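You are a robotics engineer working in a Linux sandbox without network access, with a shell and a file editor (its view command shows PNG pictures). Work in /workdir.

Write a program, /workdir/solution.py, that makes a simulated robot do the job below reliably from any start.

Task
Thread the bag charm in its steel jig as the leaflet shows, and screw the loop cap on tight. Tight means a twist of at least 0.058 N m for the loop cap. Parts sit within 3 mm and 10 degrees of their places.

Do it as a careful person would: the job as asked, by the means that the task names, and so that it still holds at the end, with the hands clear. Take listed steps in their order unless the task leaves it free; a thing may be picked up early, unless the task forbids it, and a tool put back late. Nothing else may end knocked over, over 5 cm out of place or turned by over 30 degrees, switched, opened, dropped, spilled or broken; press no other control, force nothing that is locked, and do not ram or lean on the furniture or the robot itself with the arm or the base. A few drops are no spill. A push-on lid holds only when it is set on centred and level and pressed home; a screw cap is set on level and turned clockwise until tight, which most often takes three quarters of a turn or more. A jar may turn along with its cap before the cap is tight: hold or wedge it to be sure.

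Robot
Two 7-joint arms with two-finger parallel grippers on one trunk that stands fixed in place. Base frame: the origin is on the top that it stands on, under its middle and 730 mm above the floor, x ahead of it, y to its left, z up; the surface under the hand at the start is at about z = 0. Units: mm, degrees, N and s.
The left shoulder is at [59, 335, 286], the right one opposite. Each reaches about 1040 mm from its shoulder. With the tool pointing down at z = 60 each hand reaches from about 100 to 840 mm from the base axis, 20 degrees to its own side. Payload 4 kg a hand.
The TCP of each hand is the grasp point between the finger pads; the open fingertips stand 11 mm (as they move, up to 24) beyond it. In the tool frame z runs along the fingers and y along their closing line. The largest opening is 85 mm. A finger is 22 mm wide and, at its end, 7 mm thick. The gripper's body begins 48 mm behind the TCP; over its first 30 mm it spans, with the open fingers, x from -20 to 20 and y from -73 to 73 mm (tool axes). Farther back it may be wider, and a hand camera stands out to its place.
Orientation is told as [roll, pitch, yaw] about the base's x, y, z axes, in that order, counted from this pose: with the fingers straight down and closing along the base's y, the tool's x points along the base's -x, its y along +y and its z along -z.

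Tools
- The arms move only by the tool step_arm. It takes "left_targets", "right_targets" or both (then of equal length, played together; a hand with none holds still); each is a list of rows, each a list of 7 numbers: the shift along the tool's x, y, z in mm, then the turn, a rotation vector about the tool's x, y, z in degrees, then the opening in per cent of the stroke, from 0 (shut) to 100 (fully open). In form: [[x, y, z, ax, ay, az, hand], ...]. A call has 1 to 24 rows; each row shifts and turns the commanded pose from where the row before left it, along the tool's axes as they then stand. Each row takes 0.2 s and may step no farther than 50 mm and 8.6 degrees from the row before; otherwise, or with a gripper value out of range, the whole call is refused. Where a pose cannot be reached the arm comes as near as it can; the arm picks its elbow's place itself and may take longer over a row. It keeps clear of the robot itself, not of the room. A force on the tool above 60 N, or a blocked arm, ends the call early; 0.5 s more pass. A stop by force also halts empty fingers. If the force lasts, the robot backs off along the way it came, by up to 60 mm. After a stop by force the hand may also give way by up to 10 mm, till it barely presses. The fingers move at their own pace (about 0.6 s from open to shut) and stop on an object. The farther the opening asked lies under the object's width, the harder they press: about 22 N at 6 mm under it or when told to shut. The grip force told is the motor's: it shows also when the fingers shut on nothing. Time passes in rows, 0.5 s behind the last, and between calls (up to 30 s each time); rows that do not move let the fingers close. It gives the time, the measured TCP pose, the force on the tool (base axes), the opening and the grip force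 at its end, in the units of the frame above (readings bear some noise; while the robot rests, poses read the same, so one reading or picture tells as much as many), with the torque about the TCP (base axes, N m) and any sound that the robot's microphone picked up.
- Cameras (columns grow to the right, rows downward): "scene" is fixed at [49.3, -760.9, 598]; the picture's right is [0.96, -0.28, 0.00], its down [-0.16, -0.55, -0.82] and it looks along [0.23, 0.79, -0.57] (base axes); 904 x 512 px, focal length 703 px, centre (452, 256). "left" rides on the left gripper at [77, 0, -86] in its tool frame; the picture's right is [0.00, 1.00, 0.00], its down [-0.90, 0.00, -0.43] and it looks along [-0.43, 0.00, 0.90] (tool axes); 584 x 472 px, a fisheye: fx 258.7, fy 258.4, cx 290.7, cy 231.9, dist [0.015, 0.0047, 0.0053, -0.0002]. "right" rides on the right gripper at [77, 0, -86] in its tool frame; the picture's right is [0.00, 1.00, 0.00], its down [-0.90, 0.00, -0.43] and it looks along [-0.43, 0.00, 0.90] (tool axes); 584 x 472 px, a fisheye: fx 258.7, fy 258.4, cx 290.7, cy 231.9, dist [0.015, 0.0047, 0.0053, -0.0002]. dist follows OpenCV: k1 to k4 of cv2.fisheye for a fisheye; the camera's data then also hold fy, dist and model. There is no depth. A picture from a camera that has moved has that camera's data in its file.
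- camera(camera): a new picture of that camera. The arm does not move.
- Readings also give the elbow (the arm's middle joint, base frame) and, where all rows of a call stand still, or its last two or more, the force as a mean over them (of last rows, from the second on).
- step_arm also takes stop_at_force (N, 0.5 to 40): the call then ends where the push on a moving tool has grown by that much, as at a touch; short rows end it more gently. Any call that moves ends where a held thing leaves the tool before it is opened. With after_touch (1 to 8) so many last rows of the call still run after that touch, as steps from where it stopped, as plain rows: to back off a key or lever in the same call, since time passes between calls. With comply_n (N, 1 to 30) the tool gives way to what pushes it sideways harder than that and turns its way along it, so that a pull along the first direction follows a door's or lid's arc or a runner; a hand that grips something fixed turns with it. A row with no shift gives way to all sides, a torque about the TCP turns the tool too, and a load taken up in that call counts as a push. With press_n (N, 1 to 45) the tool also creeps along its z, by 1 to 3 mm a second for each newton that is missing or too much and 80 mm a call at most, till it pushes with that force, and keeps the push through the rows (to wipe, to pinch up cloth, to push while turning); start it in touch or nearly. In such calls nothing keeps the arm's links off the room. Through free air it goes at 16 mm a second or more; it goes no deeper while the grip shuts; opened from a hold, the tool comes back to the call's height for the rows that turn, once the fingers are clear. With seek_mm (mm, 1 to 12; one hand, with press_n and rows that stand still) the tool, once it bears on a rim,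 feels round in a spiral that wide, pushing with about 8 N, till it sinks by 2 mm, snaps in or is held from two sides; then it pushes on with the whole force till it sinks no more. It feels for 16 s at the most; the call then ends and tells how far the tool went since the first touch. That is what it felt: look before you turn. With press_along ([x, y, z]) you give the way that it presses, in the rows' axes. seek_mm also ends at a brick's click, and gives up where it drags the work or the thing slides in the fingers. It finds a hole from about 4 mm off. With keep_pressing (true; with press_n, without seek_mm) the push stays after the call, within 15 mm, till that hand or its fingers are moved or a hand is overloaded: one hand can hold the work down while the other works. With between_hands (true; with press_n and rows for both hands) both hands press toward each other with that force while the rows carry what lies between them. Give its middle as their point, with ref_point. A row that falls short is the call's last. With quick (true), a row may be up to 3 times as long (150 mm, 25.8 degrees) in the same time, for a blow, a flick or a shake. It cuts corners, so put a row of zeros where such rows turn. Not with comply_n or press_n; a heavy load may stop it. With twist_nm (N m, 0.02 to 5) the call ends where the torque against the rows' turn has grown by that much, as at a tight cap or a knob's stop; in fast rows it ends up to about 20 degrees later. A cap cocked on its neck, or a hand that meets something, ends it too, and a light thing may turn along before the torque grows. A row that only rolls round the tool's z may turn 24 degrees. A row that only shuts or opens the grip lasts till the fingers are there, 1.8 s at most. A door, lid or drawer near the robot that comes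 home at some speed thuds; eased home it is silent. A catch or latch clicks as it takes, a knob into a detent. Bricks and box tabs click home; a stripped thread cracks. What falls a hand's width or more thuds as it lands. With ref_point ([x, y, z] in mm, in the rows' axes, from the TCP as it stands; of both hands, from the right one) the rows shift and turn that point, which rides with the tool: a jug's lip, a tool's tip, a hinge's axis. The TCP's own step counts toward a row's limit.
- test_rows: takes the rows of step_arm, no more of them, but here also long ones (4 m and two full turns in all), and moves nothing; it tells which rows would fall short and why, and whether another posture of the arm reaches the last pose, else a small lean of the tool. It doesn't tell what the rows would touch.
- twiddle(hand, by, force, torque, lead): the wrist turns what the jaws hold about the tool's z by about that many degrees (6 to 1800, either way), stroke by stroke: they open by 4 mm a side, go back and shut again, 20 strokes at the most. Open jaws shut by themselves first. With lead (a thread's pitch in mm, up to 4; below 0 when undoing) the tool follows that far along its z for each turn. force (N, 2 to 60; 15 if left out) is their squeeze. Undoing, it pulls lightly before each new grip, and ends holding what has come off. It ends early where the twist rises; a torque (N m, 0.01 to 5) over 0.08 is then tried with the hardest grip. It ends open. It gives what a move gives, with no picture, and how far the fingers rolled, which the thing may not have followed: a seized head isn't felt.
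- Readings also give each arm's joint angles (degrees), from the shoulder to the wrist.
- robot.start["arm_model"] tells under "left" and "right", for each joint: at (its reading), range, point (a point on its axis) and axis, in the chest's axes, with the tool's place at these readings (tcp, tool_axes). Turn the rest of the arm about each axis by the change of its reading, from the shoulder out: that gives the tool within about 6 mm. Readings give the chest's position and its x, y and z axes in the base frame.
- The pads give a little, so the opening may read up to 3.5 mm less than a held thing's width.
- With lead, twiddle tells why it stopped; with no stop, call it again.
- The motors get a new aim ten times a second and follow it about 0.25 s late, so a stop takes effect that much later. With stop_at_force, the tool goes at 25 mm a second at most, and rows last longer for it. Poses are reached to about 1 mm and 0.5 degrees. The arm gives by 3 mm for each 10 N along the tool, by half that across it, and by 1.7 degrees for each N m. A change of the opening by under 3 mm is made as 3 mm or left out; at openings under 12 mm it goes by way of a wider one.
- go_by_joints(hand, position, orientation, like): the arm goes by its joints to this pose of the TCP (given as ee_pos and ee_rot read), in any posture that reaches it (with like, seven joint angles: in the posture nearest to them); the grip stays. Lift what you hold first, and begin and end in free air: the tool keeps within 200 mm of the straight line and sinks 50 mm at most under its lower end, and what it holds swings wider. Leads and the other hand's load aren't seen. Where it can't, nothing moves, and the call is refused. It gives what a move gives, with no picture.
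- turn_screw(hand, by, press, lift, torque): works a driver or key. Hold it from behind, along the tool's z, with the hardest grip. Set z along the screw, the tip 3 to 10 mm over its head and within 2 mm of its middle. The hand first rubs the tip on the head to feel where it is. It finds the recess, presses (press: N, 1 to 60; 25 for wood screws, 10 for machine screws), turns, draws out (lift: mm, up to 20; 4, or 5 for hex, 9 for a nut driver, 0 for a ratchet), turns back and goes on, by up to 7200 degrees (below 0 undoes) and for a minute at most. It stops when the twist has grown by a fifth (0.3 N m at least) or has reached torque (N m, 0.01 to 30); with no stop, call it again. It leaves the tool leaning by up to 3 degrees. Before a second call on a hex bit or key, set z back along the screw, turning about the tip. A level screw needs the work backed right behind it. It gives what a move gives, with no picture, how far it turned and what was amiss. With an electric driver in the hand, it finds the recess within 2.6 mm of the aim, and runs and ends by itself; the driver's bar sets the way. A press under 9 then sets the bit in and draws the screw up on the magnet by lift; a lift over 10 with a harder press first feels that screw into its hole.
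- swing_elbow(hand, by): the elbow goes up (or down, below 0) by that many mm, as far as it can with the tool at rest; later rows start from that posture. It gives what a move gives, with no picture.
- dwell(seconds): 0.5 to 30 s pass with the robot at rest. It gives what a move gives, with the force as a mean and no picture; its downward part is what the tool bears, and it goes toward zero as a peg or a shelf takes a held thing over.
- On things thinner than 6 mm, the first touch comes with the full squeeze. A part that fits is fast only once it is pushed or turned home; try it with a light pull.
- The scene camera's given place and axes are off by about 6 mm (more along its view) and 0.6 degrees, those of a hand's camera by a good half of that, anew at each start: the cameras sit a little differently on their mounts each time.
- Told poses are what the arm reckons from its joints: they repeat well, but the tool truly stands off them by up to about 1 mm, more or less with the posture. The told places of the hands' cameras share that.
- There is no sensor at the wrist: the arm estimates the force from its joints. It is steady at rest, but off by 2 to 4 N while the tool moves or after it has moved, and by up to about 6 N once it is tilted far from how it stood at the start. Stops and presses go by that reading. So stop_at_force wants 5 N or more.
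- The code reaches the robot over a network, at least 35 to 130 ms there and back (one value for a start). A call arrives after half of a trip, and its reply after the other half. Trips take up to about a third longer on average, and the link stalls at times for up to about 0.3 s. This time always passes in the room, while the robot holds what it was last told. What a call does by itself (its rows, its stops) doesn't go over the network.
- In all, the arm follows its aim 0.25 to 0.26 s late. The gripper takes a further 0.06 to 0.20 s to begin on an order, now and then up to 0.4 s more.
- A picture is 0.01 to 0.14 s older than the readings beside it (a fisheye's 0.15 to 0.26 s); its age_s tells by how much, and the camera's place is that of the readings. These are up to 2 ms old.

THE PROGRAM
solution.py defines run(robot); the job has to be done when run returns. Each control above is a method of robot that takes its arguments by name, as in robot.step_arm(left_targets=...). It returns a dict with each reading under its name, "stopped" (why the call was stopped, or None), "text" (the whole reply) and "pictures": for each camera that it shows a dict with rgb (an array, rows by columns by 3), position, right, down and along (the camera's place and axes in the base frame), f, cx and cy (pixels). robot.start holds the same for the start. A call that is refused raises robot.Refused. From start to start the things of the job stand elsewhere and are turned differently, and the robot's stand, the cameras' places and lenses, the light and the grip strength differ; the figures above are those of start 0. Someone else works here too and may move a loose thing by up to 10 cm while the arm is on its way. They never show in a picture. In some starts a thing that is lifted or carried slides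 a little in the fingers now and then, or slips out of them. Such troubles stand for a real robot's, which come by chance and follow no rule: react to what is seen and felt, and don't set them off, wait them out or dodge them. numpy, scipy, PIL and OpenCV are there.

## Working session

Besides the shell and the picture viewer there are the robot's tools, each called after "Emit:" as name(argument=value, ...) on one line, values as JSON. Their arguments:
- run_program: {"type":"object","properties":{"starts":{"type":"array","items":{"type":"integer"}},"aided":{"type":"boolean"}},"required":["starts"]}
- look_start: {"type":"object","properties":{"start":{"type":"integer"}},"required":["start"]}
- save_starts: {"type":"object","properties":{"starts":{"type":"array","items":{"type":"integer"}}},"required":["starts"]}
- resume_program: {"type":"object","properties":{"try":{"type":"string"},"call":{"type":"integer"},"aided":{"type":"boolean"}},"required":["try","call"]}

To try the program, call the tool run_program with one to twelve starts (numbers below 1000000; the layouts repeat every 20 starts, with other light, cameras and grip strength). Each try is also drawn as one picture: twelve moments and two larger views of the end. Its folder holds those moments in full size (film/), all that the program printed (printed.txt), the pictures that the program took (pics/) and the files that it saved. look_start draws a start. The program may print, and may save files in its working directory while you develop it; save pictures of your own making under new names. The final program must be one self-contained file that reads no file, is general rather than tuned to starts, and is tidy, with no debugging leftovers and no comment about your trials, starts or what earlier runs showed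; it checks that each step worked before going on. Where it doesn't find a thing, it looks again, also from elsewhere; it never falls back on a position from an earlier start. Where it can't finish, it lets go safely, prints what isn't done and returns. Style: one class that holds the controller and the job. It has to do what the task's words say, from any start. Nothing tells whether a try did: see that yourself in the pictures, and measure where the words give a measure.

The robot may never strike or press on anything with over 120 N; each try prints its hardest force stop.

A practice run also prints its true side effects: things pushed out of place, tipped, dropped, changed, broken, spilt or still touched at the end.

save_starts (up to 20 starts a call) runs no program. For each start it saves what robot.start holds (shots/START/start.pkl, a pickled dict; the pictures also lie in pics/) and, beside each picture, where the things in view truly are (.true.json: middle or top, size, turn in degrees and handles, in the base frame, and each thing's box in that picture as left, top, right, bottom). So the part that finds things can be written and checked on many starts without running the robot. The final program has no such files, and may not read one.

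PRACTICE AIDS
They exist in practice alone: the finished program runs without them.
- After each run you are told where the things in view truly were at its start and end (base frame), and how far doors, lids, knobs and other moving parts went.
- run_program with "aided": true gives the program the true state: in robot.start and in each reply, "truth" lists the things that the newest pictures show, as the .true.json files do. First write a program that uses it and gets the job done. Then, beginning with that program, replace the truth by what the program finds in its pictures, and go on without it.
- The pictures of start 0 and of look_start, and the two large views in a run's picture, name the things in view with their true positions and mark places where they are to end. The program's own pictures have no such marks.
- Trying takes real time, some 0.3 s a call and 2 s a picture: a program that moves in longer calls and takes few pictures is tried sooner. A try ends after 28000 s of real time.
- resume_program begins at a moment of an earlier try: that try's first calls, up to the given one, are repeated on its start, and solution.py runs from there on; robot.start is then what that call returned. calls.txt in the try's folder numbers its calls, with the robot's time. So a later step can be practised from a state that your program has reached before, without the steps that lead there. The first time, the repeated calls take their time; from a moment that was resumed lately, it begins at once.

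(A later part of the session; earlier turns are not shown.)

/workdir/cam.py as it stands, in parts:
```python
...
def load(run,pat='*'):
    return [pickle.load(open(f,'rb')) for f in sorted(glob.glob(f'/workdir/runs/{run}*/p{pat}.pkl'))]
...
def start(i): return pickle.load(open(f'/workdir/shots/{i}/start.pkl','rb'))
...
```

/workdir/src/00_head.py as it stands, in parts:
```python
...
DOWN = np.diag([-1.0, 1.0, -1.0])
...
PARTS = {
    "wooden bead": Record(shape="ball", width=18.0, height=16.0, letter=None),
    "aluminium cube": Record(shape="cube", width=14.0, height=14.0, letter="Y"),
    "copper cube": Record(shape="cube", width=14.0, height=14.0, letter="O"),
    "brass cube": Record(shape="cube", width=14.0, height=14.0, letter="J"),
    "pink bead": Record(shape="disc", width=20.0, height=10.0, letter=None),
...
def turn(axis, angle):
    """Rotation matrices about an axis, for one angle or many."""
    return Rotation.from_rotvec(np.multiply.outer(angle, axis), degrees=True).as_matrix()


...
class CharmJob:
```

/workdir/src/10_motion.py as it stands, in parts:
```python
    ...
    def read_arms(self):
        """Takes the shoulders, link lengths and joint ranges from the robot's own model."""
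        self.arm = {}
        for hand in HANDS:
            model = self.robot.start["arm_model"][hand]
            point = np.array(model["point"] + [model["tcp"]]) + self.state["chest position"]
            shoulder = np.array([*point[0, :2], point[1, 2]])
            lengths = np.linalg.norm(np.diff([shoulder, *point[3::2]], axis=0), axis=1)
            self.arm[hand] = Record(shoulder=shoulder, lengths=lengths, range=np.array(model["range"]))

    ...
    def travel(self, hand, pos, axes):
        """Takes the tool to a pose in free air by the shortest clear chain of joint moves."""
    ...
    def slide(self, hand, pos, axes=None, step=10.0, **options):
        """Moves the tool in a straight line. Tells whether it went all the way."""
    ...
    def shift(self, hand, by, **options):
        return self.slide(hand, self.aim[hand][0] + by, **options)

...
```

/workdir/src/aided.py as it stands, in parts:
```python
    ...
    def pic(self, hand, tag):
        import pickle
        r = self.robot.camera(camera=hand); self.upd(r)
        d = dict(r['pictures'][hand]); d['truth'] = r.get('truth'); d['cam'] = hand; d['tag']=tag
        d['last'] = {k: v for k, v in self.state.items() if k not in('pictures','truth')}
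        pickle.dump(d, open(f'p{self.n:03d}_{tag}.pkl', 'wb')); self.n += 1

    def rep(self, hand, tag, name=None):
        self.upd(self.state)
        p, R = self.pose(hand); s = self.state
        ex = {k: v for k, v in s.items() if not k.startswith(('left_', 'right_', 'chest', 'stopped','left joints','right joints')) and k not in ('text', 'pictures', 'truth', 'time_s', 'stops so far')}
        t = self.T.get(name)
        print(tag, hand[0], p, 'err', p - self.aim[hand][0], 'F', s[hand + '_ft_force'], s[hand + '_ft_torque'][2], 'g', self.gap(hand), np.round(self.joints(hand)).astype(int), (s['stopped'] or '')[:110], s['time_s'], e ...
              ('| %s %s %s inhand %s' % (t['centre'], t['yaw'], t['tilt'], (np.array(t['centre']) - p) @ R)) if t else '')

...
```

Emit:
run_program(starts=[1,2,3,4,6,9,10,13,15,16], aided=true)

```text
start 1: the program ran to its end; ended at 608 s after 273 calls; force stops 0; side effects: none; picture: runs/007_start1/film.png
truly, at the start (base frame, mm): charm bar middle [328.0, 116.0, 72.0], turned -90.0 degrees; wooden bead middle [92.0, 93.0, 8.0], turned -48.0 degrees; aluminium cube middle [186.0, 226.0, 7.0], turned 134.0 degrees; copper cube middle [266.0, 168.0, 16.0], turned -124.0 degrees; brass cube middle [92.0, -27.0, 7.0], turned 78.0 degrees; pink bead middle [56.0, -226.0, 5.0], turned 33.0 degrees; teal bead middle [45.0, 117.0, 8.0], turned -112.0 degrees; loop cap middle [292.0, 69.0, 16.0], turned -68.0 degrees; leaflet middle [499.0, -6.0, 133.0], turned -90.0 degrees; beading jig middle [236.0, -9.0, 23.0], turned -90.0 degrees; black work board middle [256.0, -9.0, 12.0], turned -90.0 degrees; purple bead middle [194.0, -104.0, 17.0], turned -90.0 degrees; white bead middle [256.0, -164.0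, 14.0], turned -90.0 degrees
truly, at the end (base frame, mm): charm bar middle [237.0, -9.0, 84.0], turned -90.0 degrees; wooden bead middle [236.0, -9.0, 65.0], turned -4.0 degrees; aluminium cube middle [237.0, -9.0, 80.0], turned 0.0 degrees; copper cube middle [237.0, -9.0, 94.0], turned 0.0 degrees; brass cube middle [237.0, -9.0, 108.0], turned -90.0 degrees; pink bead middle [238.0, -9.0, 120.0], turned -149.0 degrees; teal bead middle [238.0, -9.0, 132.0], turned -150.0 degrees; loop cap middle [238.0, -9.0, 156.0], turned -36.0 degrees; beading jig middle [236.0, -9.0, 23.0], turned -90.0 degrees; black work board middle [256.0, -9.0, 12.0], turned -90.0 degrees; purple bead middle [194.0, -104.0, 17.0], turned -90.0 degrees; leaflet middle [499.0, -6.0, 133.0], turned -90.0 degrees; white bead middle [256.0, -164.0, 14.0], turned -90.0 degrees

start 2: the program ran to its end; ended at 504 s after 237 calls; force stops 0; side effects: none; picture: runs/007_start2/film.png
truly, at the start (base frame, mm): charm bar middle [378.0, 216.0, 72.0], turned -90.0 degrees; wooden bead middle [280.0, -140.0, 9.0], turned -177.0 degrees; aluminium cube middle [293.0, 353.0, 7.0], turned -4.0 degrees; copper cube middle [178.0, -59.0, 7.0], turned -75.0 degrees; brass cube middle [113.0, 96.0, 7.0], turned -15.0 degrees; pink bead middle [251.0, 373.0, 5.0], turned -9.0 degrees; teal bead middle [281.0, 268.0, 17.0], turned -80.0 degrees; loop cap middle [362.0, 101.0, 16.0], turned 104.0 degrees; leaflet middle [570.0, 65.0, 133.0], turned -88.0 degrees; beading jig middle [286.0, 91.0, 23.0], turned -90.0 degrees; black work board middle [306.0, 91.0, 12.0], turned -90.0 degrees; purple bead middle [244.0, -4.0, 17.0], turned -90.0 degrees; white bead middle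 [306.0, -64.0, 14.0], turned -90.0 degrees
truly, at the end (base frame, mm): charm bar middle [286.0, 91.0, 84.0], turned -90.0 degrees; wooden bead middle [280.0, -140.0, 9.0], turned -177.0 degrees; aluminium cube middle [286.0, 90.0, 64.0], turned 0.0 degrees; copper cube middle [178.0, -59.0, 7.0], turned -75.0 degrees; brass cube middle [286.0, 90.0, 78.0], turned 0.0 degrees; pink bead middle [286.0, 90.0, 90.0], turned -150.0 degrees; teal bead middle [286.0, 91.0, 103.0], turned -151.0 degrees; loop cap middle [286.0, 91.0, 156.0], turned -144.0 degrees; beading jig middle [286.0, 91.0, 23.0], turned -90.0 degrees; purple bead middle [244.0, -4.0, 17.0], turned -90.0 degrees; black work board middle [306.0, 91.0, 12.0], turned -90.0 degrees; white bead middle [306.0, -64.0, 14.0], turned -90.0 degrees; leaflet middle [570.0, 65.0, 133.0], turned -88.0 degrees; blue cloth middle [401.0, -368.0, 16.0], its own corners [[448.0, -469.0, 5.0], [396.0, -372.0, 1.0], [310.0, -258.0, 1.0], [468.0, -388.0, 1.0]], 26% lying open

start 3: the program ran to its end; ended at 524 s after 247 calls; force stops 0; side effects: none; picture: runs/007_start3/film.png
truly, at the start (base frame, mm): charm bar middle [428.0, 116.0, 72.0], turned -90.0 degrees; wooden bead middle [173.0, -9.0, 8.0], turned 91.0 degrees; aluminium cube middle [298.0, -209.0, 7.0], turned -114.0 degrees; copper cube middle [107.0, -132.0, 7.0], turned -104.0 degrees; brass cube middle [201.0, 71.0, 7.0], turned 153.0 degrees; pink bead middle [393.0, -193.0, 14.0], turned 89.0 degrees; teal bead middle [270.0, 229.0, 8.0], turned -62.0 degrees; loop cap middle [441.0, 63.0, 16.0], turned -165.0 degrees; white bead middle [356.0, -164.0, 14.0], turned -90.0 degrees; leaflet middle [609.0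, 8.0, 133.0], turned -96.0 degrees; purple bead middle [294.0, -104.0, 17.0], turned -90.0 degrees; beading jig middle [336.0, -9.0, 23.0], turned -90.0 degrees; black work board middle [356.0, -9.0, 12.0], turned -90.0 degrees; blue cloth middle [451.0, -468.0, 16.0], its own corners [[498.0, -569.0, 5.0], [446.0, -472.0, 1.0], [360.0, -358.0, 1.0], [518.0, -488.0, 1.0]], 26% lying open
truly, at the end (base frame, mm): charm bar middle [336.0, -9.0, 84.0], turned -90.0 degrees; wooden bead middle [336.0, -9.0, 65.0], turned -29.0 degrees; aluminium cube middle [298.0, -209.0, 7.0], turned -114.0 degrees; copper cube middle [337.0, -9.0, 80.0], turned 90.0 degrees; brass cube middle [336.0, -9.0, 94.0], turned -3.0 degrees; pink bead middle [336.0, -10.0, 106.0], turned -152.0 degrees; teal bead middle [336.0, -10.0, 118.0], turned -151.0 degrees; loop cap middle [336.0, -9.0, 156.0], turned -143.0 degrees; beading jig middle [336.0, -9.0, 23.0], turned -90.0 degrees; purple bead middle [294.0, -104.0, 17.0], turned -90.0 degrees; black work board middle [356.0, -9.0, 12.0], turned -90.0 degrees; white bead middle [356.0, -164.0, 14.0], turned -90.0 degrees; leaflet middle [609.0, 8.0, 133.0], turned -96.0 degrees; blue cloth middle [451.0, -468.0, 16.0], its own corners [[498.0, -569.0, 5.0], [446.0, -472.0, 1.0], [360.0, -358.0, 1.0], [518.0, -488.0, 1.0]], 26% lying open

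start 4: the program ran to its end; ended at 406 s after 204 calls; force stops 0; side effects: none; picture: runs/007_start4/film.png
truly, at the start (base frame, mm): charm bar middle [428.0, 116.0, 72.0], turned -90.0 degrees; wooden bead middle [237.0, 174.0, 9.0], turned 36.0 degrees; aluminium cube middle [274.0, -69.0, 16.0], turned 166.0 degrees; copper cube middle [204.0, -92.0, 7.0], turned 75.0 degrees; brass cube middle [233.0, 131.0, 7.0], turned -170.0 degrees; pink bead middle [334.0, 99.0, 14.0], turned -172.0 degrees; teal bead middle [508.0, -173.0, 8.0], turned 96.0 degrees; loop cap middle [384.0, -127.0, 16.0], turned -80.0 degrees; white bead middle [356.0, -164.0, 14.0], turned -90.0 degrees; leaflet middle [622.0, 15.0, 133.0], turned -89.0 degrees; blue cloth middle [451.0, -468.0, 16.0], its own corners [[498.0, -569.0, 5.0], [446.0, -472.0, 1.0], [360.0, -358.0, 1.0], [518.0, -488.0, 1.0]], 26% lying open; purple bead middle [294.0, -104.0, 17.0], turned -90.0 degrees; beading jig middle [336.0, -9.0, 23.0], turned -90.0 degrees; black work board middle [356.0, -9.0, 12.0], turned -90.0 degrees
truly, at the end (base frame, mm): charm bar middle [336.0, -9.0, 84.0], turned -90.0 degrees; wooden bead middle [237.0, 174.0, 9.0], turned 36.0 degrees; aluminium cube middle [336.0, -9.0, 64.0], turned 91.0 degrees; copper cube middle [336.0, -8.0, 78.0], turned 92.0 degrees; brass cube middle [233.0, 131.0, 7.0], turned -170.0 degrees; pink bead middle [336.0, -9.0, 90.0], turned -150.0 degrees; teal bead middle [336.0, -8.0, 103.0], turned -151.0 degrees; loop cap middle [385.0, -44.0, 16.0], turned -85.0 degrees; white bead middle [356.0, -164.0, 14.0], turned -90.0 degrees; purple bead middle [294.0, -104.0, 17.0], turned -90.0 degrees; black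 work board middle [356.0, -9.0, 12.0], turned -90.0 degrees; beading jig middle [336.0, -9.0, 23.0], turned -90.0 degrees; leaflet middle [622.0, 15.0, 133.0], turned -89.0 degrees; blue cloth middle [451.0, -468.0, 16.0], its own corners [[498.0, -569.0, 5.0], [446.0, -472.0, 1.0], [360.0, -358.0, 1.0], [518.0, -488.0, 1.0]], 26% lying open

start 6: the program ran to its end; ended at 497 s after 242 calls; force stops 0; side effects: none; picture: runs/007_start6/film.png
truly, at the start (base frame, mm): charm bar middle [328.0, 166.0, 72.0], turned -90.0 degrees; wooden bead middle [329.0, 34.0, 17.0], turned -129.0 degrees; aluminium cube middle [67.0, -112.0, 7.0], turned -9.0 degrees; copper cube middle [220.0, 305.0, 7.0], turned -71.0 degrees; brass cube middle [78.0, 85.0, 7.0], turned -148.0 degrees; pink bead middle [347.0, 237.0, 10.0], turned -159.0 degrees; teal bead middle [276.0, -59.0, 17.0], turned -151.0 degrees; loop cap middle [324.0, -139.0, 16.0], turned 31.0 degrees; leaflet middle [509.0, 88.0, 133.0], turned -86.0 degrees; white bead middle [256.0, -114.0, 14.0], turned -90.0 degrees; purple bead middle [194.0, -54.0, 17.0], turned -90.0 degrees; beading jig middle [236.0, 41.0, 23.0], turned -90.0 degrees; black work board middle [256.0, 41.0, 12.0], turned -90.0 degrees; blue cloth middle [351.0, -418.0, 16.0], its own corners [[398.0, -519.0, 5.0], [346.0, -422.0, 1.0], [260.0, -308.0, 1.0], [418.0, -438.0, 1.0]], 26% lying open
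truly, at the end (base frame, mm): charm bar middle [236.0, 41.0, 84.0], turned -90.0 degrees; wooden bead middle [375.0, 75.0, 9.0], turned 16.0 degrees; aluminium cube middle [347.0, 18.0, 16.0], turned -1.0 degrees; copper cube middle [255.0, 34.0, 28.0], turned -33.0 degrees; brass cube middle [326.0, 50.0, 16.0], turned -161.0 degrees; pink bead middle [347.0, 237.0, 10.0], turned -159.0 degrees; teal bead middle [236.0, 42.0, 65.0], turned -158.0 degrees; loop cap middle [236.0, 41.0, 156.0], turned -127.0 degrees; beading jig middle [236.0, 41.0, 23.0], turned -90.0 degrees; black work board middle [256.0, 41.0, 12.0], turned -90.0 degrees; purple bead middle [194.0, -54.0, 17.0], turned -90.0 degrees; white bead middle [256.0, -114.0, 14.0], turned -90.0 degrees; leaflet middle [509.0, 88.0, 133.0], turned -86.0 degrees

start 9: the program ran to its end; ended at 512 s after 253 calls; force stops 0; side effects: none; picture: runs/007_start9/film.png
truly, at the start (base frame, mm): charm bar middle [278.0, 66.0, 72.0], turned -90.0 degrees; wooden bead middle [246.0, 7.0, 17.0], turned -116.0 degrees; aluminium cube middle [242.0, 126.0, 16.0], turned 134.0 degrees; copper cube middle [175.0, -328.0, 7.0], turned 50.0 degrees; brass cube middle [287.0, -30.0, 16.0], turned -177.0 degrees; pink bead middle [302.0, 200.0, 5.0], turned 175.0 degrees; teal bead middle [325.0, -70.0, 8.0], turned 83.0 degrees; loop cap middle [320.0, -254.0, 7.0], turned 180.0 degrees; leaflet middle [462.0, -101.0, 133.0], turned -86.0 degrees; white bead middle [206.0, -214.0, 14.0], turned -90.0 degrees; black work board middle [206.0, -59.0, 12.0], turned -90.0 degrees; beading jig middle [186.0, -59.0, 23.0], turned -90.0 degrees; purple bead middle [144.0, -154.0, 17.0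], turned -90.0 degrees
truly, at the end (base frame, mm): charm bar middle [186.0, -59.0, 84.0], turned -90.0 degrees; wooden bead middle [186.0, -58.0, 65.0], turned -125.0 degrees; aluminium cube middle [186.0, -59.0, 80.0], turned -90.0 degrees; copper cube middle [185.0, -59.0, 94.0], turned 0.0 degrees; brass cube middle [186.0, -59.0, 108.0], turned 90.0 degrees; pink bead middle [186.0, -59.0, 120.0], turned -152.0 degrees; teal bead middle [325.0, -70.0, 8.0], turned 83.0 degrees; loop cap middle [185.0, -59.0, 156.0], turned 6.0 degrees; beading jig middle [186.0, -59.0, 23.0], turned -90.0 degrees; black work board middle [206.0, -59.0, 12.0], turned -90.0 degrees; purple bead middle [144.0, -154.0, 17.0], turned -90.0 degrees; leaflet middle [462.0, -101.0, 133.0], turned -86.0 degrees; white bead middle [206.0, -214.0, 14.0], turned -90.0 degrees

start 10: the program ran to its end; ended at 481 s after 243 calls; force stops 0; side effects: none; picture: runs/007_start10/film.png
truly, at the start (base frame, mm): charm bar middle [428.0, 166.0, 72.0], turned -90.0 degrees; wooden bead middle [452.0, 51.0, 17.0], turned 93.0 degrees; aluminium cube middle [215.0, 130.0, 7.0], turned -50.0 degrees; copper cube middle [244.0, -187.0, 7.0], turned -119.0 degrees; brass cube middle [424.0, -119.0, 16.0], turned -55.0 degrees; pink bead middle [414.0, -8.0, 14.0], turned 60.0 degrees; teal bead middle [374.0, 160.0, 17.0], turned -46.0 degrees; loop cap middle [260.0, 194.0, 16.0], turned -17.0 degrees; white bead middle [356.0, -114.0, 14.0], turned -90.0 degrees; leaflet middle [605.0, 47.0, 133.0], turned -97.0 degrees; purple bead middle [294.0, -54.0, 17.0], turned -90.0 degrees; beading jig middle [336.0, 41.0, 23.0], turned -90.0 degrees; black work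 board middle [356.0, 41.0, 12.0], turned -90.0 degrees; blue cloth middle [451.0, -418.0, 16.0], its own corners [[498.0, -519.0, 5.0], [446.0, -422.0, 1.0], [360.0, -308.0, 1.0], [518.0, -438.0, 1.0]], 26% lying open
truly, at the end (base frame, mm):

start 13: the program ran to its end; ended at 488 s after 227 calls; force stops 0; side effects: none; picture: runs/007_start13/film.png
truly, at the start (base frame, mm): charm bar middle [378.0, 66.0, 72.0], turned -90.0 degrees; wooden bead middle [362.0, 178.0, 8.0], turned -64.0 degrees; aluminium cube middle [281.0, 149.0, 7.0], turned 35.0 degrees; copper cube middle [170.0, -158.0, 7.0], turned 2.0 degrees; brass cube middle [348.0, -145.0, 16.0], turned 74.0 degrees; pink bead middle [423.0, -243.0, 9.0], turned -68.0 degrees; teal bead middle [344.0, 43.0, 17.0], turned -158.0 degrees; loop cap middle [199.0, 106.0, 16.0], turned -139.0 degrees; leaflet middle [580.0, -75.0, 133.0], turned -90.0 degrees; white bead middle [306.0, -214.0, 14.0], turned -90.0 degrees; black work board middle [306.0, -59.0, 12.0], turned -90.0 degrees; beading jig middle [286.0, -59.0, 23.0], turned -90.0 degrees; purple bead middle [244.0, -154.0, 17.0], turned -90.0 degrees; blue cloth middle [401.0, -519.0, 16.0], its own corners [[448.0, -619.0, 5.0], [396.0, -522.0, 1.0], [310.0, -408.0, 1.0], [468.0, -538.0, 1.0]], 26% lying open
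truly, at the end (base frame, mm): charm bar middle [286.0, -59.0, 84.0], turned -90.0 degrees; wooden bead middle [286.0, -59.0, 65.0], turned -37.0 degrees; aluminium cube middle [281.0, 149.0, 7.0], turned 35.0 degrees; copper cube middle [287.0, -59.0, 80.0], turned 1.0 degrees; brass cube middle [286.0, -59.0, 94.0], turned 90.0 degrees; pink bead middle [423.0, -243.0, 9.0], turned -67.0 degrees; teal bead middle [287.0, -60.0, 108.0], turned -148.0 degrees; loop cap middle [286.0, -59.0, 156.0], turned -155.0 degrees; beading jig middle [286.0, -59.0, 23.0], turned -90.0 degrees; purple bead middle [244.0, -154.0, 17.0], turned -90.0 degrees; black work board middle [306.0, -59.0, 12.0], turned -90.0 degrees; white bead middle [306.0, -214.0, 14.0], turned -90.0 degrees; leaflet middle [580.0, -75.0, 133.0], turned -90.0 degrees; blue cloth middle [401.0, -519.0, 16.0], its own corners [[448.0, -619.0, 5.0], [396.0, -522.0, 1.0], [310.0, -408.0, 1.0], [468.0, -538.0, 1.0]], 26% lying open

start 15: the program ran to its end; ended at 541 s after 258 calls; force stops 0; side effects: bead wood on the floor; picture: runs/007_start15/film.png
truly, at the start (base frame, mm): charm bar middle [328.0, 66.0, 72.0], turned -90.0 degrees; wooden bead middle [106.0, -179.0, 8.0], turned 72.0 degrees; aluminium cube middle [329.0, -78.0, 16.0], turned -171.0 degrees; copper cube middle [226.0, 117.0, 16.0], turned 151.0 degrees; brass cube middle [188.0, 67.0, 16.0], turned 88.0 degrees; pink bead middle [147.0, 190.0, 5.0], turned -32.0 degrees; teal bead middle [275.0, -142.0, 17.0], turned 46.0 degrees; loop cap middle [184.0, -19.0, 16.0], turned -95.0 degrees; leaflet middle [499.0, -86.0, 133.0], turned -94.0 degrees; white bead middle [256.0, -214.0, 14.0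], turned -90.0 degrees; blue cloth middle [351.0, -518.0, 16.0], its own corners [[398.0, -619.0, 5.0], [346.0, -522.0, 1.0], [260.0, -408.0, 1.0], [418.0, -538.0, 1.0]], 26% lying open; purple bead middle [194.0, -154.0, 17.0], turned -90.0 degrees; black work board middle [256.0, -59.0, 12.0], turned -90.0 degrees; beading jig middle [236.0, -59.0, 23.0], turned -90.0 degrees
truly, at the end (base frame, mm): charm bar middle [235.0, -59.0, 84.0], turned -90.0 degrees; aluminium cube middle [236.0, -59.0, 64.0], turned 0.0 degrees; copper cube middle [235.0, -58.0, 78.0], turned 96.0 degrees; brass cube middle [236.0, -59.0, 92.0], turned 0.0 degrees; pink bead middle [235.0, -59.0, 104.0], turned -150.0 degrees; teal bead middle [235.0, -59.0, 116.0], turned -150.0 degrees; loop cap middle [235.0, -59.0, 156.0], turned -35.0 degrees; beading jig middle [236.0, -59.0, 23.0], turned -90.0 degrees; black work board middle [256.0, -59.0, 12.0], turned -90.0 degrees; purple bead middle [194.0, -154.0, 17.0], turned -90.0 degrees; leaflet middle [499.0, -86.0, 133.0], turned -94.0 degrees; white bead middle [256.0, -214.0, 14.0], turned -90.0 degrees

start 16: the program ran to its end; ended at 548 s after 259 calls; force stops 0; side effects: none; picture: runs/007_start16/film.png
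truly, at the start (base frame, mm): charm bar middle [328.0, 116.0, 72.0], turned -90.0 degrees; wooden bead middle [225.0, -275.0, 8.0], turned -145.0 degrees; aluminium cube middle [215.0, 244.0, 7.0], turned -165.0 degrees; copper cube middle [356.0, 165.0, 16.0], turned -39.0 degrees; brass cube middle [293.0, -145.0, 16.0], turned 2.0 degrees; pink bead middle [126.0, 207.0, 5.0], turned -73.0 degrees; teal bead middle [291.0, -242.0, 8.0], turned 32.0 degrees; loop cap middle [177.0, -213.0, 7.0], turned -149.0 degrees; leaflet middle [513.0, -39.0, 133.0], turned -90.0 degrees; white bead middle [256.0, -164.0, 14.0], turned -90.0 degrees; black work board middle [256.0, -9.0, 12.0], turned -90.0 degrees; beading jig middle [236.0, -9.0, 23.0], turned -90.0 degrees; purple bead middle [194.0, -104.0, 17.0], turned -90.0 degrees; blue cloth middle [351.0, -469.0, 16.0], its own corners [[398.0, -569.0, 5.0], [346.0, -472.0, 1.0], [260.0, -358.0, 1.0], [418.0, -488.0, 1.0]], 26% lying open
truly, at the end (base frame, mm): charm bar middle [236.0, -9.0, 84.0], turned -90.0 degrees; wooden bead middle [236.0, -9.0, 65.0], turned 144.0 degrees; aluminium cube middle [236.0, -9.0, 80.0], turned -1.0 degrees; copper cube middle [235.0, -10.0, 94.0], turned 1.0 degrees; brass cube middle [235.0, -10.0, 108.0], turned -2.0 degrees; pink bead middle [235.0, -9.0, 120.0], turned -75.0 degrees; teal bead middle [235.0, -10.0, 132.0], turned -152.0 degrees; loop cap middle [235.0, -9.0, 156.0], turned -30.0 degrees; beading jig middle [236.0, -9.0, 23.0], turned -90.0 degrees; black work board middle [256.0, -9.0, 12.0], turned -90.0 degrees; purple bead middle [194.0, -104.0, 17.0], turned -90.0 degrees; leaflet middle [513.0, -39.0, 133.0], turned -90.0 degrees; white bead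 middle [256.0, -164.0, 14.0], turned -90.0 degrees
```

```bash
cd /workdir; cat > sh.py <<'E'
import sys,re
for l in sys.stdin:
    l=re.sub(r'\[ +','[',l); l=re.sub(' +',' ',l); l=re.sub(r'\[(-?\d+ ){6}-?\d+\] ','',l); l=l.replace('stopped in ','').replace("the force on the tool changed by as much as was asked; the commanded pose now","FORCE"); l=re.sub(r'F \[.*?\] \S+ ','',l)
    print(l.rstrip()[:200])
E
grep -H "MOVED\|FAILED\|{" runs/007_*/log.txt | python3 sh.py | cut -c10- | head -40; grep -A12 "== wooden" runs/007_start6/log.txt | python3 sh.py;  grep -A9 "== copper" runs/007_start6/log.txt | python3 sh.py; grep -A9 "== wooden" runs/007_start15/log.txt | python3 sh.py
```

```text
start1/log.txt:FAILED the left arm cannot get there (it found no way there; nothing moved)
start10/log.txt:FAILED the right arm cannot get there (it found no way there; nothing moved)
start10/log.txt:FAILED copper cube the left arm was stopped on its way (stopped (left hand): the held thing left the tool; the commanded pose is now the measured one)
start10/log.txt:open r [335.7 41.4 175.1] err [-0.3 0.4 -0.1] g 28.5 309.7 {'heard': 'thud'} | [424.0, -119.0, 16.0] -55.0 0 inhand [-88.6 -159.8 159.5]
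start10/log.txt:open r [336.1 41.4 172.5] err [0.1 0.4 -0. ] g 34.6 382.9 {'heard': 'thud'} | [414.0, -8.0, 14.0] 60.0 0 inhand [-87.8 -27.7 158.6]
start10/log.txt:open r [335.6 40.9 170.1] err [-0.4 -0.1 0.2] g 31.2 441.7 {'heard': 'thud'} | [374.0, 160.0, 17.0] -46.0 0 inhand [124.7 6.8 153.3]
start10/log.txt:FAILED loop cap the right arm was stopped on its way (stopped (right hand): the held thing left the tool; the commanded pose is now the measured one)
start15/log.txt:FAILED no clear way for the left arm
start15/log.txt:open l [235.8 -59.1 172.9] err [-0.2 -0.1 -0.2] g 31.9 153.8 {'heard': 'thud'} | [-95.0, -56.0, 10.0] 10.0 72 inhand [-2.2 330.8 162.9]
start15/log.txt:off l [235.6 -59. 200.1] err [-0.4 0. 0.3] g 31.9 155.0 {'heard': 'thud, thud'} | [-576.0, 148.0, -719.0] 127.0 82 inhand [-207.4 812.3 918.4]
start16/log.txt:FAILED the left arm cannot get there (it found no way there; nothing moved)
start3/log.txt:FAILED the left arm cannot get there (it found no way there; nothing moved)
start4/log.txt:FAILED the left arm cannot get there (it found no way there; nothing moved)
start4/log.txt:MOVED loop cap [389.9 -126. 16. ] [391. -43.5 16. ]
start6/log.txt:FAILED no clear way for the right arm
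start6/log.txt:open l [235.8 41.4 170.8] err [-0.2 0.4 -0.1] g 32.3 161.1 {'heard': 'thud'} | [399.0, 79.0, 14.0] 168.0 100 inhand [-37.1 -163.2 156.9]
start6/log.txt:open r [236.2 41.6 173.4] err [0.2 0.6 -0.1] g 28.4 275.0 {'heard': 'thud'} | [258.0, 33.0, 28.0] -48.0 90 inhand [-9.1 22. 145.3]
start6/log.txt:open r [234.3 41.4 175. ] err [0.2 0.4 -0.1] g 27.7 332.2 {'heard': 'thud'} | [326.0, 50.0, 16.0] -161.0 90 inhand [-47.7 8.6 177.2]
start9/log.txt:FAILED no clear way for the left arm
== wooden bead left cost 0.0 0.1 seat [0. 0. 17.8] z [0. 0. -1.] x [0.8 0.6 0. ] 0
hover l [329. 33.8 64.8] err [0. -0.2 0. ] g 33.7 132.9 | [329.0, 34.0, 17.0] -129.0 0 inhand [-0. -0.2 47.8]
at l [329.1 34. 34.7] err [0.1 0. -0.1] g 33.7 134.9 | [329.0, 34.0, 17.0] -129.0 0 inhand [-0.1 -0.1 17.7]
grip l [329. 34. 34.6] err [0. 0. -0.2] g 17.5 136.1 | [329.0, 34.0, 17.0] -129.0 0 inhand [-0.1 0. 17.6]
lift l [329.3 33.9 65. ] err [0.3 -0.1 0.2] g 17.5 137.4 | [330.0, 34.0, 48.0] -129.0 0 inhand [0.6 0.3 17. ]
carry l [235.9 40.8 200.6] err [-0.1 -0.2 0.8] g 17.5 145.5 | [236.0, 41.0, 183.0] 105.0 1 inhand [-0.2 -0.1 17.6]
over l [235.9 40.4 187.7] err [-0.1 -0.6 -0.1] g 17.5 146.8 | [236.0, 41.0, 170.0] 105.0 1 inhand [-0.5 -0.1 17.7]
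on l [236.9 40.9 170.9] err [0.9 -0.1 -0. ] g 17.5 row 11 (left hand): FORCE l 159.9 | [237.0, 41.0, 154.0] 104.0 3 inhand [-0. -0.1 16.9]
open l [235.8 41.4 170.8] err [-0.2 0.4 -0.1] g 32.3 161.1 {'heard': 'thud'} | [399.0, 79.0, 14.0] 168.0 100 inhand [-37.1 -163.2 156.9]
off l [236.5 41.1 200. ] err [0.5 0.1 0.2] g 32.3 162.3 | [375.0, 75.0, 9.0] 17.0 65 inhand [-33.6 -138.5 191.1]
== aluminium cube left cost 0.0 0.0 seat [1.8 0. 19.9] z [0. 0.1 -1. ] x [-0.2 -1. -0.1] 0
hover l [66.2 -116.4 56.8] err [-0.1 -0.2 0.1] g 29.7 193.2 | [67.0, -112.0, 7.0] -9.0 0 inhand [1.9 -0.1 50. ]
at l [66.7 -112.9 26.8] err [-0.2 -0.3 -0.2] g 29.7 195.2 | [67.0, -112.0, 7.0] -9.0 0 inhand [1.6 -0.2 19.8]
== copper cube right cost 0.0 0.0 seat [0. 0. 18.8] z [0. 0. -1.] x [0.9 0.3 0. ] 0
hover r [220.3 304.8 55.9] err [0.3 -0.2 0.1] g 30.7 250.9 | [220.0, 305.0, 7.0] -71.0 0 inhand [-0.1 -0.4 48.9]
at r [220.1 304.8 25. ] err [0.1 -0.2 -0.8] g 30.7 252.9 | [220.0, 305.0, 7.0] -71.0 0 inhand [0. -0.3 18. ]
grip r [220.1 304.9 25.4] err [0.1 -0.1 -0.4] g 13.9 254.1 | [220.0, 305.0, 7.0] -71.0 0 inhand [-0. -0.2 18.4]
lift r [220.2 305. 55.7] err [0.2 0. -0.1] g 13.9 255.5 | [220.0, 305.0, 37.0] -71.0 0 inhand [-0.2 -0.1 18.7]
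carry r [235.7 41. 200.4] err [-0.3 0. 0.6] g 13.9 260.4 | [236.0, 40.0, 182.0] 0.0 0 inhand [-1. 0.3 18.4]
over r [235.8 40.9 187.4] err [-0.2 -0.1 -0.4] g 13.9 261.7 | [236.0, 40.0, 169.0] 0.0 0 inhand [-0.9 0.3 18.4]
on r [236.2 41.7 173.5] err [0.2 0.7 -0. ] g 13.9 row 11 (right hand): FORCE 273.9 | [236.0, 41.0, 155.0] 0.0 0 inhand [-0.8 -0.2 18.5]
open r [236.2 41.6 173.4] err [0.2 0.6 -0.1] g 28.4 275.0 {'heard': 'thud'} | [258.0, 33.0, 28.0] -48.0 90 inhand [-9.1 22. 145.3]
off r [235.8 40.8 200.1] err [-0.2 -0.2 0.3] g 28.4 276.2 | [258.0, 33.0, 28.0] -48.0 90 inhand [-8.7 22.2 172.1]
== wooden bead left cost 0.0 0.1 seat [0. 0. 17.8] z [0. 0. -1.] x [-1. 0.3 0. ] 0
hover l [106.1 -178.6 56. ] err [0.1 0.4 0.2] g 34.4 129.0 | [106.0, -179.0, 8.0] 72.0 0 inhand [-0.1 -0.2 48. ]
at l [106.2 -178.4 25.2] err [0.2 0.6 -0.6] g 34.4 131.1 | [106.0, -179.0, 8.0] 72.0 0 inhand [-0. -0.6 17.2]
grip l [106. -178.8 26.3] err [0. 0.2 0.5] g 18.0 132.3 | [106.0, -179.0, 8.0] 73.0 0 inhand [-0.1 -0.1 18.3]
lift l [105.9 -179. 55.9] err [-0.1 0. 0.1] g 18.0 134.0 | [106.0, -179.0, 38.0] 72.0 0 inhand [-0.1 0.1 17.9]
carry l [236. -58.6 199.9] err [0. 0.4 0.1] g 18.0 139.4 | [236.0, -59.0, 182.0] -179.0 0 inhand [0.4 -0. 17.9]
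over l [235.9 -59. 187.4] err [-0.1 0. -0.4] g 18.0 140.8 | [236.0, -59.0, 169.0] -180.0 0 inhand [-0. -0.1 18.4]
on l [235.7 -59.4 173.1] err [-0.3 -0.4 -0. ] g 18.0 row 10 (left hand): FORCE l 152.4 | [236.0, -59.0, 155.0] -180.0 0 inhand [-0.5 -0.3 18.1]
open l [235.8 -59.1 172.9] err [-0.2 -0.1 -0.2] g 31.9 153.8 {'heard': 'thud'} | [-95.0, -56.0, 10.0] 10.0 72 inhand [-2.2 330.8 162.9]
off l [235.6 -59. 200.1] err [-0.4 0. 0.3] g 31.9 155.0 {'heard': 'thud, thud'} | [-576.0, 148.0, -719.0] 127.0 82 inhand [-207.4 812.3 918.4]
```

```bash
cd /workdir; cat runs/007_start10/log.txt | grep -v "^hover\|^at \|^off" | python3 sh.py | cut -c1-170 | head -32; grep -H "^on " runs/007_*/log.txt | python3 sh.py | grep FORCE | cut -c15-150 | sed 's/log.txt://; s/(.* hand)//'
```

```text
grip l [427.7 166.3 129.5] err [-0.3 0.3 -0.5] g 3.4 71.4 | [428.0, 166.0, 72.0] -90.0 0 inhand [0.2 -0.4 57.5]
lift l [427.4 165.9 180.4] err [-0.6 -0.1 0.4] g 3.4 73.8 | [428.0, 166.0, 123.0] -90.0 0 inhand [-0.2 -0.6 57.4]
carry l [336.2 41.1 180.2] err [0.2 0.1 0.2] g 3.4 75.9 | [337.0, 41.0, 123.0] -90.0 0 inhand [0.1 -0.8 57.2]
over l [335.8 41.4 164.1] err [-0.2 0.4 0.1] g 3.4 77.1 | [336.0, 41.0, 107.0] -90.0 0 inhand [0.4 -0.2 57.1]
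FAILED the right arm cannot get there (it found no way there; nothing moved)
down l [335.9 41.4 141.6] err [-0.1 0.4 -0. ] g 3.4 row 13 (left hand): FORCE l 85.9 | [336.0, 41.0, 84.0] -90.0 0 inhand [0.4 -0.1 57.6]
== wooden bead left cost 0.0 0.1 seat [0. 0. 17.8] z [0. 0. -1.] x [-0.7 -0.7 0. ] 0
grip l [452.3 51. 34.6] err [0.3 0. -0.2] g 17.5 124.4 | [453.0, 50.0, 17.0] 93.0 1 inhand [0.3 -1.2 17.6]
lift l [451.8 51.1 65.2] err [-0.2 0.1 0.4] g 17.5 125.6 | [452.0, 50.0, 48.0] 93.0 1 inhand [0.7 -0.9 17.2]
carry l [336.3 41. 200.1] err [0.3 0. 0.3] g 17.5 130.2 | [337.0, 40.0, 183.0] 135.0 1 inhand [1. -0.7 17.1]
over l [336.4 41.1 187.5] err [0.4 0.1 -0.3] g 17.5 131.4 | [337.0, 41.0, 170.0] 135.0 1 inhand [0.1 -0.6 17.5]
on l [336.4 40.9 171.1] err [0.4 -0.1 -0. ] g 17.5 row 12 (left hand): FORCE l 149.1 | [337.0, 40.0, 154.0] 135.0 2 inhand [0.9 -0.6 17.1]
open l [335.9 41.3 170.7] err [-0.1 0.3 -0.4] g 31.9 150.2 | [435.0, -59.0, 18.0] -161.0 105 inhand [100.1 -99.5 152.5]
== aluminium cube right cost 0.1 0.0 seat [0. 0. 18.8] z [0. 0. -1.] x [0.8 0.6 0. ] 0
grip r [214.8 130.2 25.6] err [-0.2 0.2 -0.2] g 14.1 181.4 | [215.0, 130.0, 7.0] -50.0 0 inhand [0. 0.2 18.6]
lift r [214.8 130. 56.6] err [-0.2 0. 0.8] g 14.1 182.7 | [215.0, 130.0, 38.0] -50.0 0 inhand [0.2 0.1 18.6]
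carry r [335.9 40.8 200.6] err [-0.1 -0.2 0.8] g 14.1 188.0 | [337.0, 41.0, 181.0] 0.0 0 inhand [0.1 1.1 19.6]
over r [336.2 40.9 187.6] err [0.2 -0.1 -0.2] g 14.1 189.2 | [337.0, 41.0, 168.0] 0.0 0 inhand [0.1 0.8 19.6]
on r [336.5 41.3 174.6] err [0.5 0.3 -0. ] g 14.1 row 10 (right hand): FORCE 209.2 | [337.0, 41.0, 155.0] 0.0 0 inhand [-0.3 0.5 19.6]
open r [335.7 40.5 174.4] err [-0.3 -0.5 -0.2] g 28.5 210.4 | [497.0, 103.0, 13.0] -46.0 132 inhand [62.2 161.3 161.5]
== copper cube left cost 0.0 0.0 seat [0. 0. 18.8] z [0. 0. -1.] x [0.5 0.9 0. ] 0
grip l [244.3 -187. 25.5] err [0.3 0. -0.3] g 14.1 246.1 | [244.0, -187.0, 7.0] -119.0 0 inhand [-0.2 -0.2 18.5]
lift l [244. -186.9 56.1] err [0. 0.1 0.3] g 14.1 247.4 | [244.0, -187.0, 7.0] -119.0 0 inhand [-0.2 0.2 49.1]
FAILED copper cube the left arm was stopped on its way (stopped (left hand): the held thing left the tool; the commanded pose is now the measured one)
fail l [255.1 -175.3 66.9] err [0. 0. 0.] g 0.0 stopped (left hand): the held thing left the tool; the commanded pose is now the measured one 250.4 | [244.0, -187.0, 7.0]
== brass cube right cost 0.0 0.0 seat [0. 0. 18.8] z [0. 0. -1.] x [-0.6 0.8 0. ] 0
grip r [423.7 -118.9 34.7] err [-0.3 0.1 -0.1] g 14.1 287.6 | [424.0, -119.0, 16.0] -55.0 0 inhand [-0.2 0.1 18.7]
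lift r [423.8 -118.6 65.1] err [-0.2 0.4 0.3] g 14.1 288.8 | [424.0, -119.0, 16.0] -55.0 0 inhand [-0.4 -0.2 49.1]
carry r [336.1 41.1 200.4] err [0.1 0.1 0.6] g 14.1 292.2 | [424.0, -119.0, 16.0] -55.0 0 inhand [-87.9 -159.9 184.6]
over r [336.1 40.6 187.6] err [0.1 -0.4 -0.2] g 14.1 293.5 | [424.0, -119.0, 16.0] -55.0 0 inhand [-88.2 -159.3 171.8]
on r [335.7 41.4 175.2] err [-0.3 0.4 -0. ] g 14.1 row 10 (right hand): FORCE 308.6 | [424.0, -119.0, 16.0] -55.0 0 inhand [-88.6 -160.1 159.4]
open r [335.7 41.4 175.1] err [-0.3 0.4 -0.1] g 28.5 309.7 {'heard': 'thud'} | [424.0, -119.0, 16.0] -55.0 0 inhand [-88.6 -159.8 159.5]
1/on l [245.7 9.3 153. ] err [-0.7 0.3 -0. ] g 14.3 row 12 : FORCE l 604.7 | [236.0, -9.0, 157.0] -37.0 0 inhand [-9.
10/on l [336.4 40.9 171.1] err [0.4 -0.1 -0. ] g 17.5 row 12 : FORCE l 149.1 | [337.0, 40.0, 154.0] 135.0 2 inhand [0
10/on r [336.5 41.3 174.6] err [0.5 0.3 -0. ] g 14.1 row 10 : FORCE 209.2 | [337.0, 41.0, 155.0] 0.0 0 inhand [-0.3 
10/on r [335.7 41.4 175.2] err [-0.3 0.4 -0. ] g 14.1 row 10 : FORCE 308.6 | [424.0, -119.0, 16.0] -55.0 0 inhand [-
10/on r [336.1 41.4 172.5] err [0.1 0.4 -0. ] g 20.1 row 11 : FORCE 381.8 | [414.0, -8.0, 14.0] 60.0 0 inhand [-87.8
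10/on r [336.5 41.6 169.9] err [0.5 0.6 -0. ] g 16.7 row 12 : FORCE 440.7 | [374.0, 160.0, 17.0] -46.0 0 inhand [123
13/on r [296. -76.7 152.5] err [-0.4 0.3 -0. ] g 14.4 row 12 : FORCE 485.6 | [286.0, -59.0, 156.0] -155.0 0 inhand [
15/on l [235.7 -59.4 173.1] err [-0.3 -0.4 -0. ] g 18.0 row 10 : FORCE l 152.4 | [236.0, -59.0, 155.0] -180.0 0 inhan
15/on l [246.2 -41.5 151.5] err [-0.2 -0.5 -0. ] g 14.4 row 13 : FORCE l 538.1 | [236.0, -59.0, 156.0] -35.0 0 inhand
16/on l [247.3 10.2 151.7] err [0.1 -0.1 -0. ] g 14.5 row 12 : FORCE l 544.7 | [237.0, -9.0, 156.0] -30.0 0 inhand [-
2/on r [296.2 73.5 154.4] err [-0.3 0.8 -0. ] g 14.5 row 13 : FORCE 501.2 | [286.0, 91.0, 156.0] -144.0 0 inhand [-1
3/on r [346.4 -27.2 154.9] err [-0.1 0.1 -0. ] g 14.5 row 12 : FORCE 521.1 | [336.0, -9.0, 156.0] -143.0 0 inhand [-
6/on l [236.9 40.9 170.9] err [0.9 -0.1 -0. ] g 17.5 row 11 : FORCE l 159.9 | [237.0, 41.0, 154.0] 104.0 3 inhand [-0
6/on l [236.4 40. 174.4] err [0.4 -0.4 -0. ] g 13.9 row 10 : FORCE l 216.3 | [237.0, 41.0, 155.0] 0.0 0 inhand [1.4 -
6/on r [236.2 41.7 173.5] err [0.2 0.7 -0. ] g 13.9 row 11 : FORCE 273.9 | [236.0, 41.0, 155.0] 0.0 0 inhand [-0.8 -
6/on r [234.4 41.3 175.1] err [0.3 0.3 -0. ] g 13.9 row 10 : FORCE 331.0 | [237.0, 41.0, 155.0] 0.0 0 inhand [2.7 -0
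6/on l [236.3 40.2 173. ] err [0.3 -0.8 -0. ] g 16.8 row 11 : FORCE l 419.6 | [236.0, 40.0, 155.0] -151.0 4 inhand [-
6/on r [252.9 31.9 158.2] err [-0. 0.7 -0. ] g 14.5 row 13 : FORCE 493.8 | [236.0, 42.0, 156.0] -127.0 0 inhand [12.
9/on l [200.5 -44.4 155.4] err [-0.4 -0.3 -0. ] g 14.5 row 13 : FORCE l 509.3 | [186.0, -59.0, 156.0] 6.0 0 inhand [-
```

```bash
cd /workdir; tail -3 runs/007_start1/calls.txt | cut -c1-200; grep -n "159.9\|146.8" runs/007_start6/calls.txt | cut -c1-120; python3 - <<'E'
import pickle
open('/workdir/src/am.py','w').write('AM='+repr(pickle.load(open('/workdir/shots/0/start.pkl','rb'))['arm_model'])+'\n')
E
cat > mk_exp.sh <<'E'
cat src/00_head.py src/10_motion.py src/30_plan.py src/aided.py src/am.py > solution.py
cat >> solution.py <<'F'
def run(robot):
    import contextlib
    np.set_printoptions(precision=1, suppress=True, linewidth=250)
    with open('log.txt','w',buffering=1) as f, contextlib.redirect_stdout(f):
        robot.start=dict(robot.dwell(seconds=0.5)); robot.start['arm_model']=AM
        exp(CharmJob(robot),robot)
F
cat >> solution.py
E
sh mk_exp.sh <<'E'
def exp(j,robot):
    h='left'; n='loop cap'
    j.shift(h,30*Z)
    A=turn(Z,120.)@DOWN
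    j.travel(h,np.array([238,-9,215.]),A); j.pic(h,'cap'); j.rep(h,'hover',n)
    j.slide(h,np.array([238,-9,171.])); j.rep(h,'at',n)
    for k in range(12):
        j.state=robot.twiddle(hand=h,by=120,force=10,lead=1.0); j.pic(h,'cap'); j.rep(h,'tw',n); print(j.T[n],j.T['charm bar']['yaw'],j.T['beading jig']['yaw'],[j.T[m]['yaw'] for m in PARTS])
E
```

```text
266 606.1 s step_arm
267 607.9 s step_arm
268 608.0 s camera
71:71 146.8 s step_arm
76:76 159.9 s step_arm
```

Emit:
resume_program(try="007_start1", call=272, aided=true)

```text
refused: call: 1 to 268 in that try
```

```bash
cd /workdir; cat runs/008*/log.txt | sed 's/  */ /g' | cut -c1-420
```

```text
cat: 'runs/008*/log.txt': No such file or directory
```

Emit:
resume_program(try="007_start1", call=267, aided=true)

```text
start 1: the program ran to its end; ended at 797 s after 29 calls; force stops 0; side effects: none; picture: runs/008_start1/film.png
truly, at the start (base frame, mm): charm bar middle [328.0, 116.0, 72.0], turned -90.0 degrees; wooden bead middle [92.0, 93.0, 8.0], turned -48.0 degrees; aluminium cube middle [186.0, 226.0, 7.0], turned 134.0 degrees; copper cube middle [266.0, 168.0, 16.0], turned -124.0 degrees; brass cube middle [92.0, -27.0, 7.0], turned 78.0 degrees; pink bead middle [56.0, -226.0, 5.0], turned 33.0 degrees; teal bead middle [45.0, 117.0, 8.0], turned -112.0 degrees; loop cap middle [292.0, 69.0, 16.0], turned -68.0 degrees; leaflet middle [499.0, -6.0, 133.0], turned -90.0 degrees; beading jig middle [236.0, -9.0, 23.0], turned -90.0 degrees; black work board middle [256.0, -9.0, 12.0], turned -90.0 degrees; purple bead middle [194.0, -104.0, 17.0], turned -90.0 degrees; white bead middle [256.0, -164.0, 14.0], turned -90.0 degrees
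truly, at the end (base frame, mm): charm bar middle [236.0, -8.0, 84.0], turned -92.0 degrees; wooden bead middle [236.0, -9.0, 65.0], turned -6.0 degrees; aluminium cube middle [237.0, -8.0, 80.0], turned -2.0 degrees; copper cube middle [237.0, -8.0, 94.0], turned -2.0 degrees; brass cube middle [237.0, -8.0, 108.0], turned -92.0 degrees; pink bead middle [237.0, -8.0, 120.0], turned -151.0 degrees; teal bead middle [237.0, -8.0, 132.0], turned -156.0 degrees; loop cap middle [236.0, -8.0, 153.0], turned -32.0 degrees; beading jig middle [236.0, -9.0, 23.0], turned -90.0 degrees; black work board middle [256.0, -9.0, 12.0], turned -90.0 degrees; purple bead middle [194.0, -104.0, 17.0], turned -90.0 degrees; white bead middle [256.0, -164.0, 14.0], turned -90.0 degrees; leaflet middle [499.0, -6.0, 133.0], turned -90.0 degrees
```

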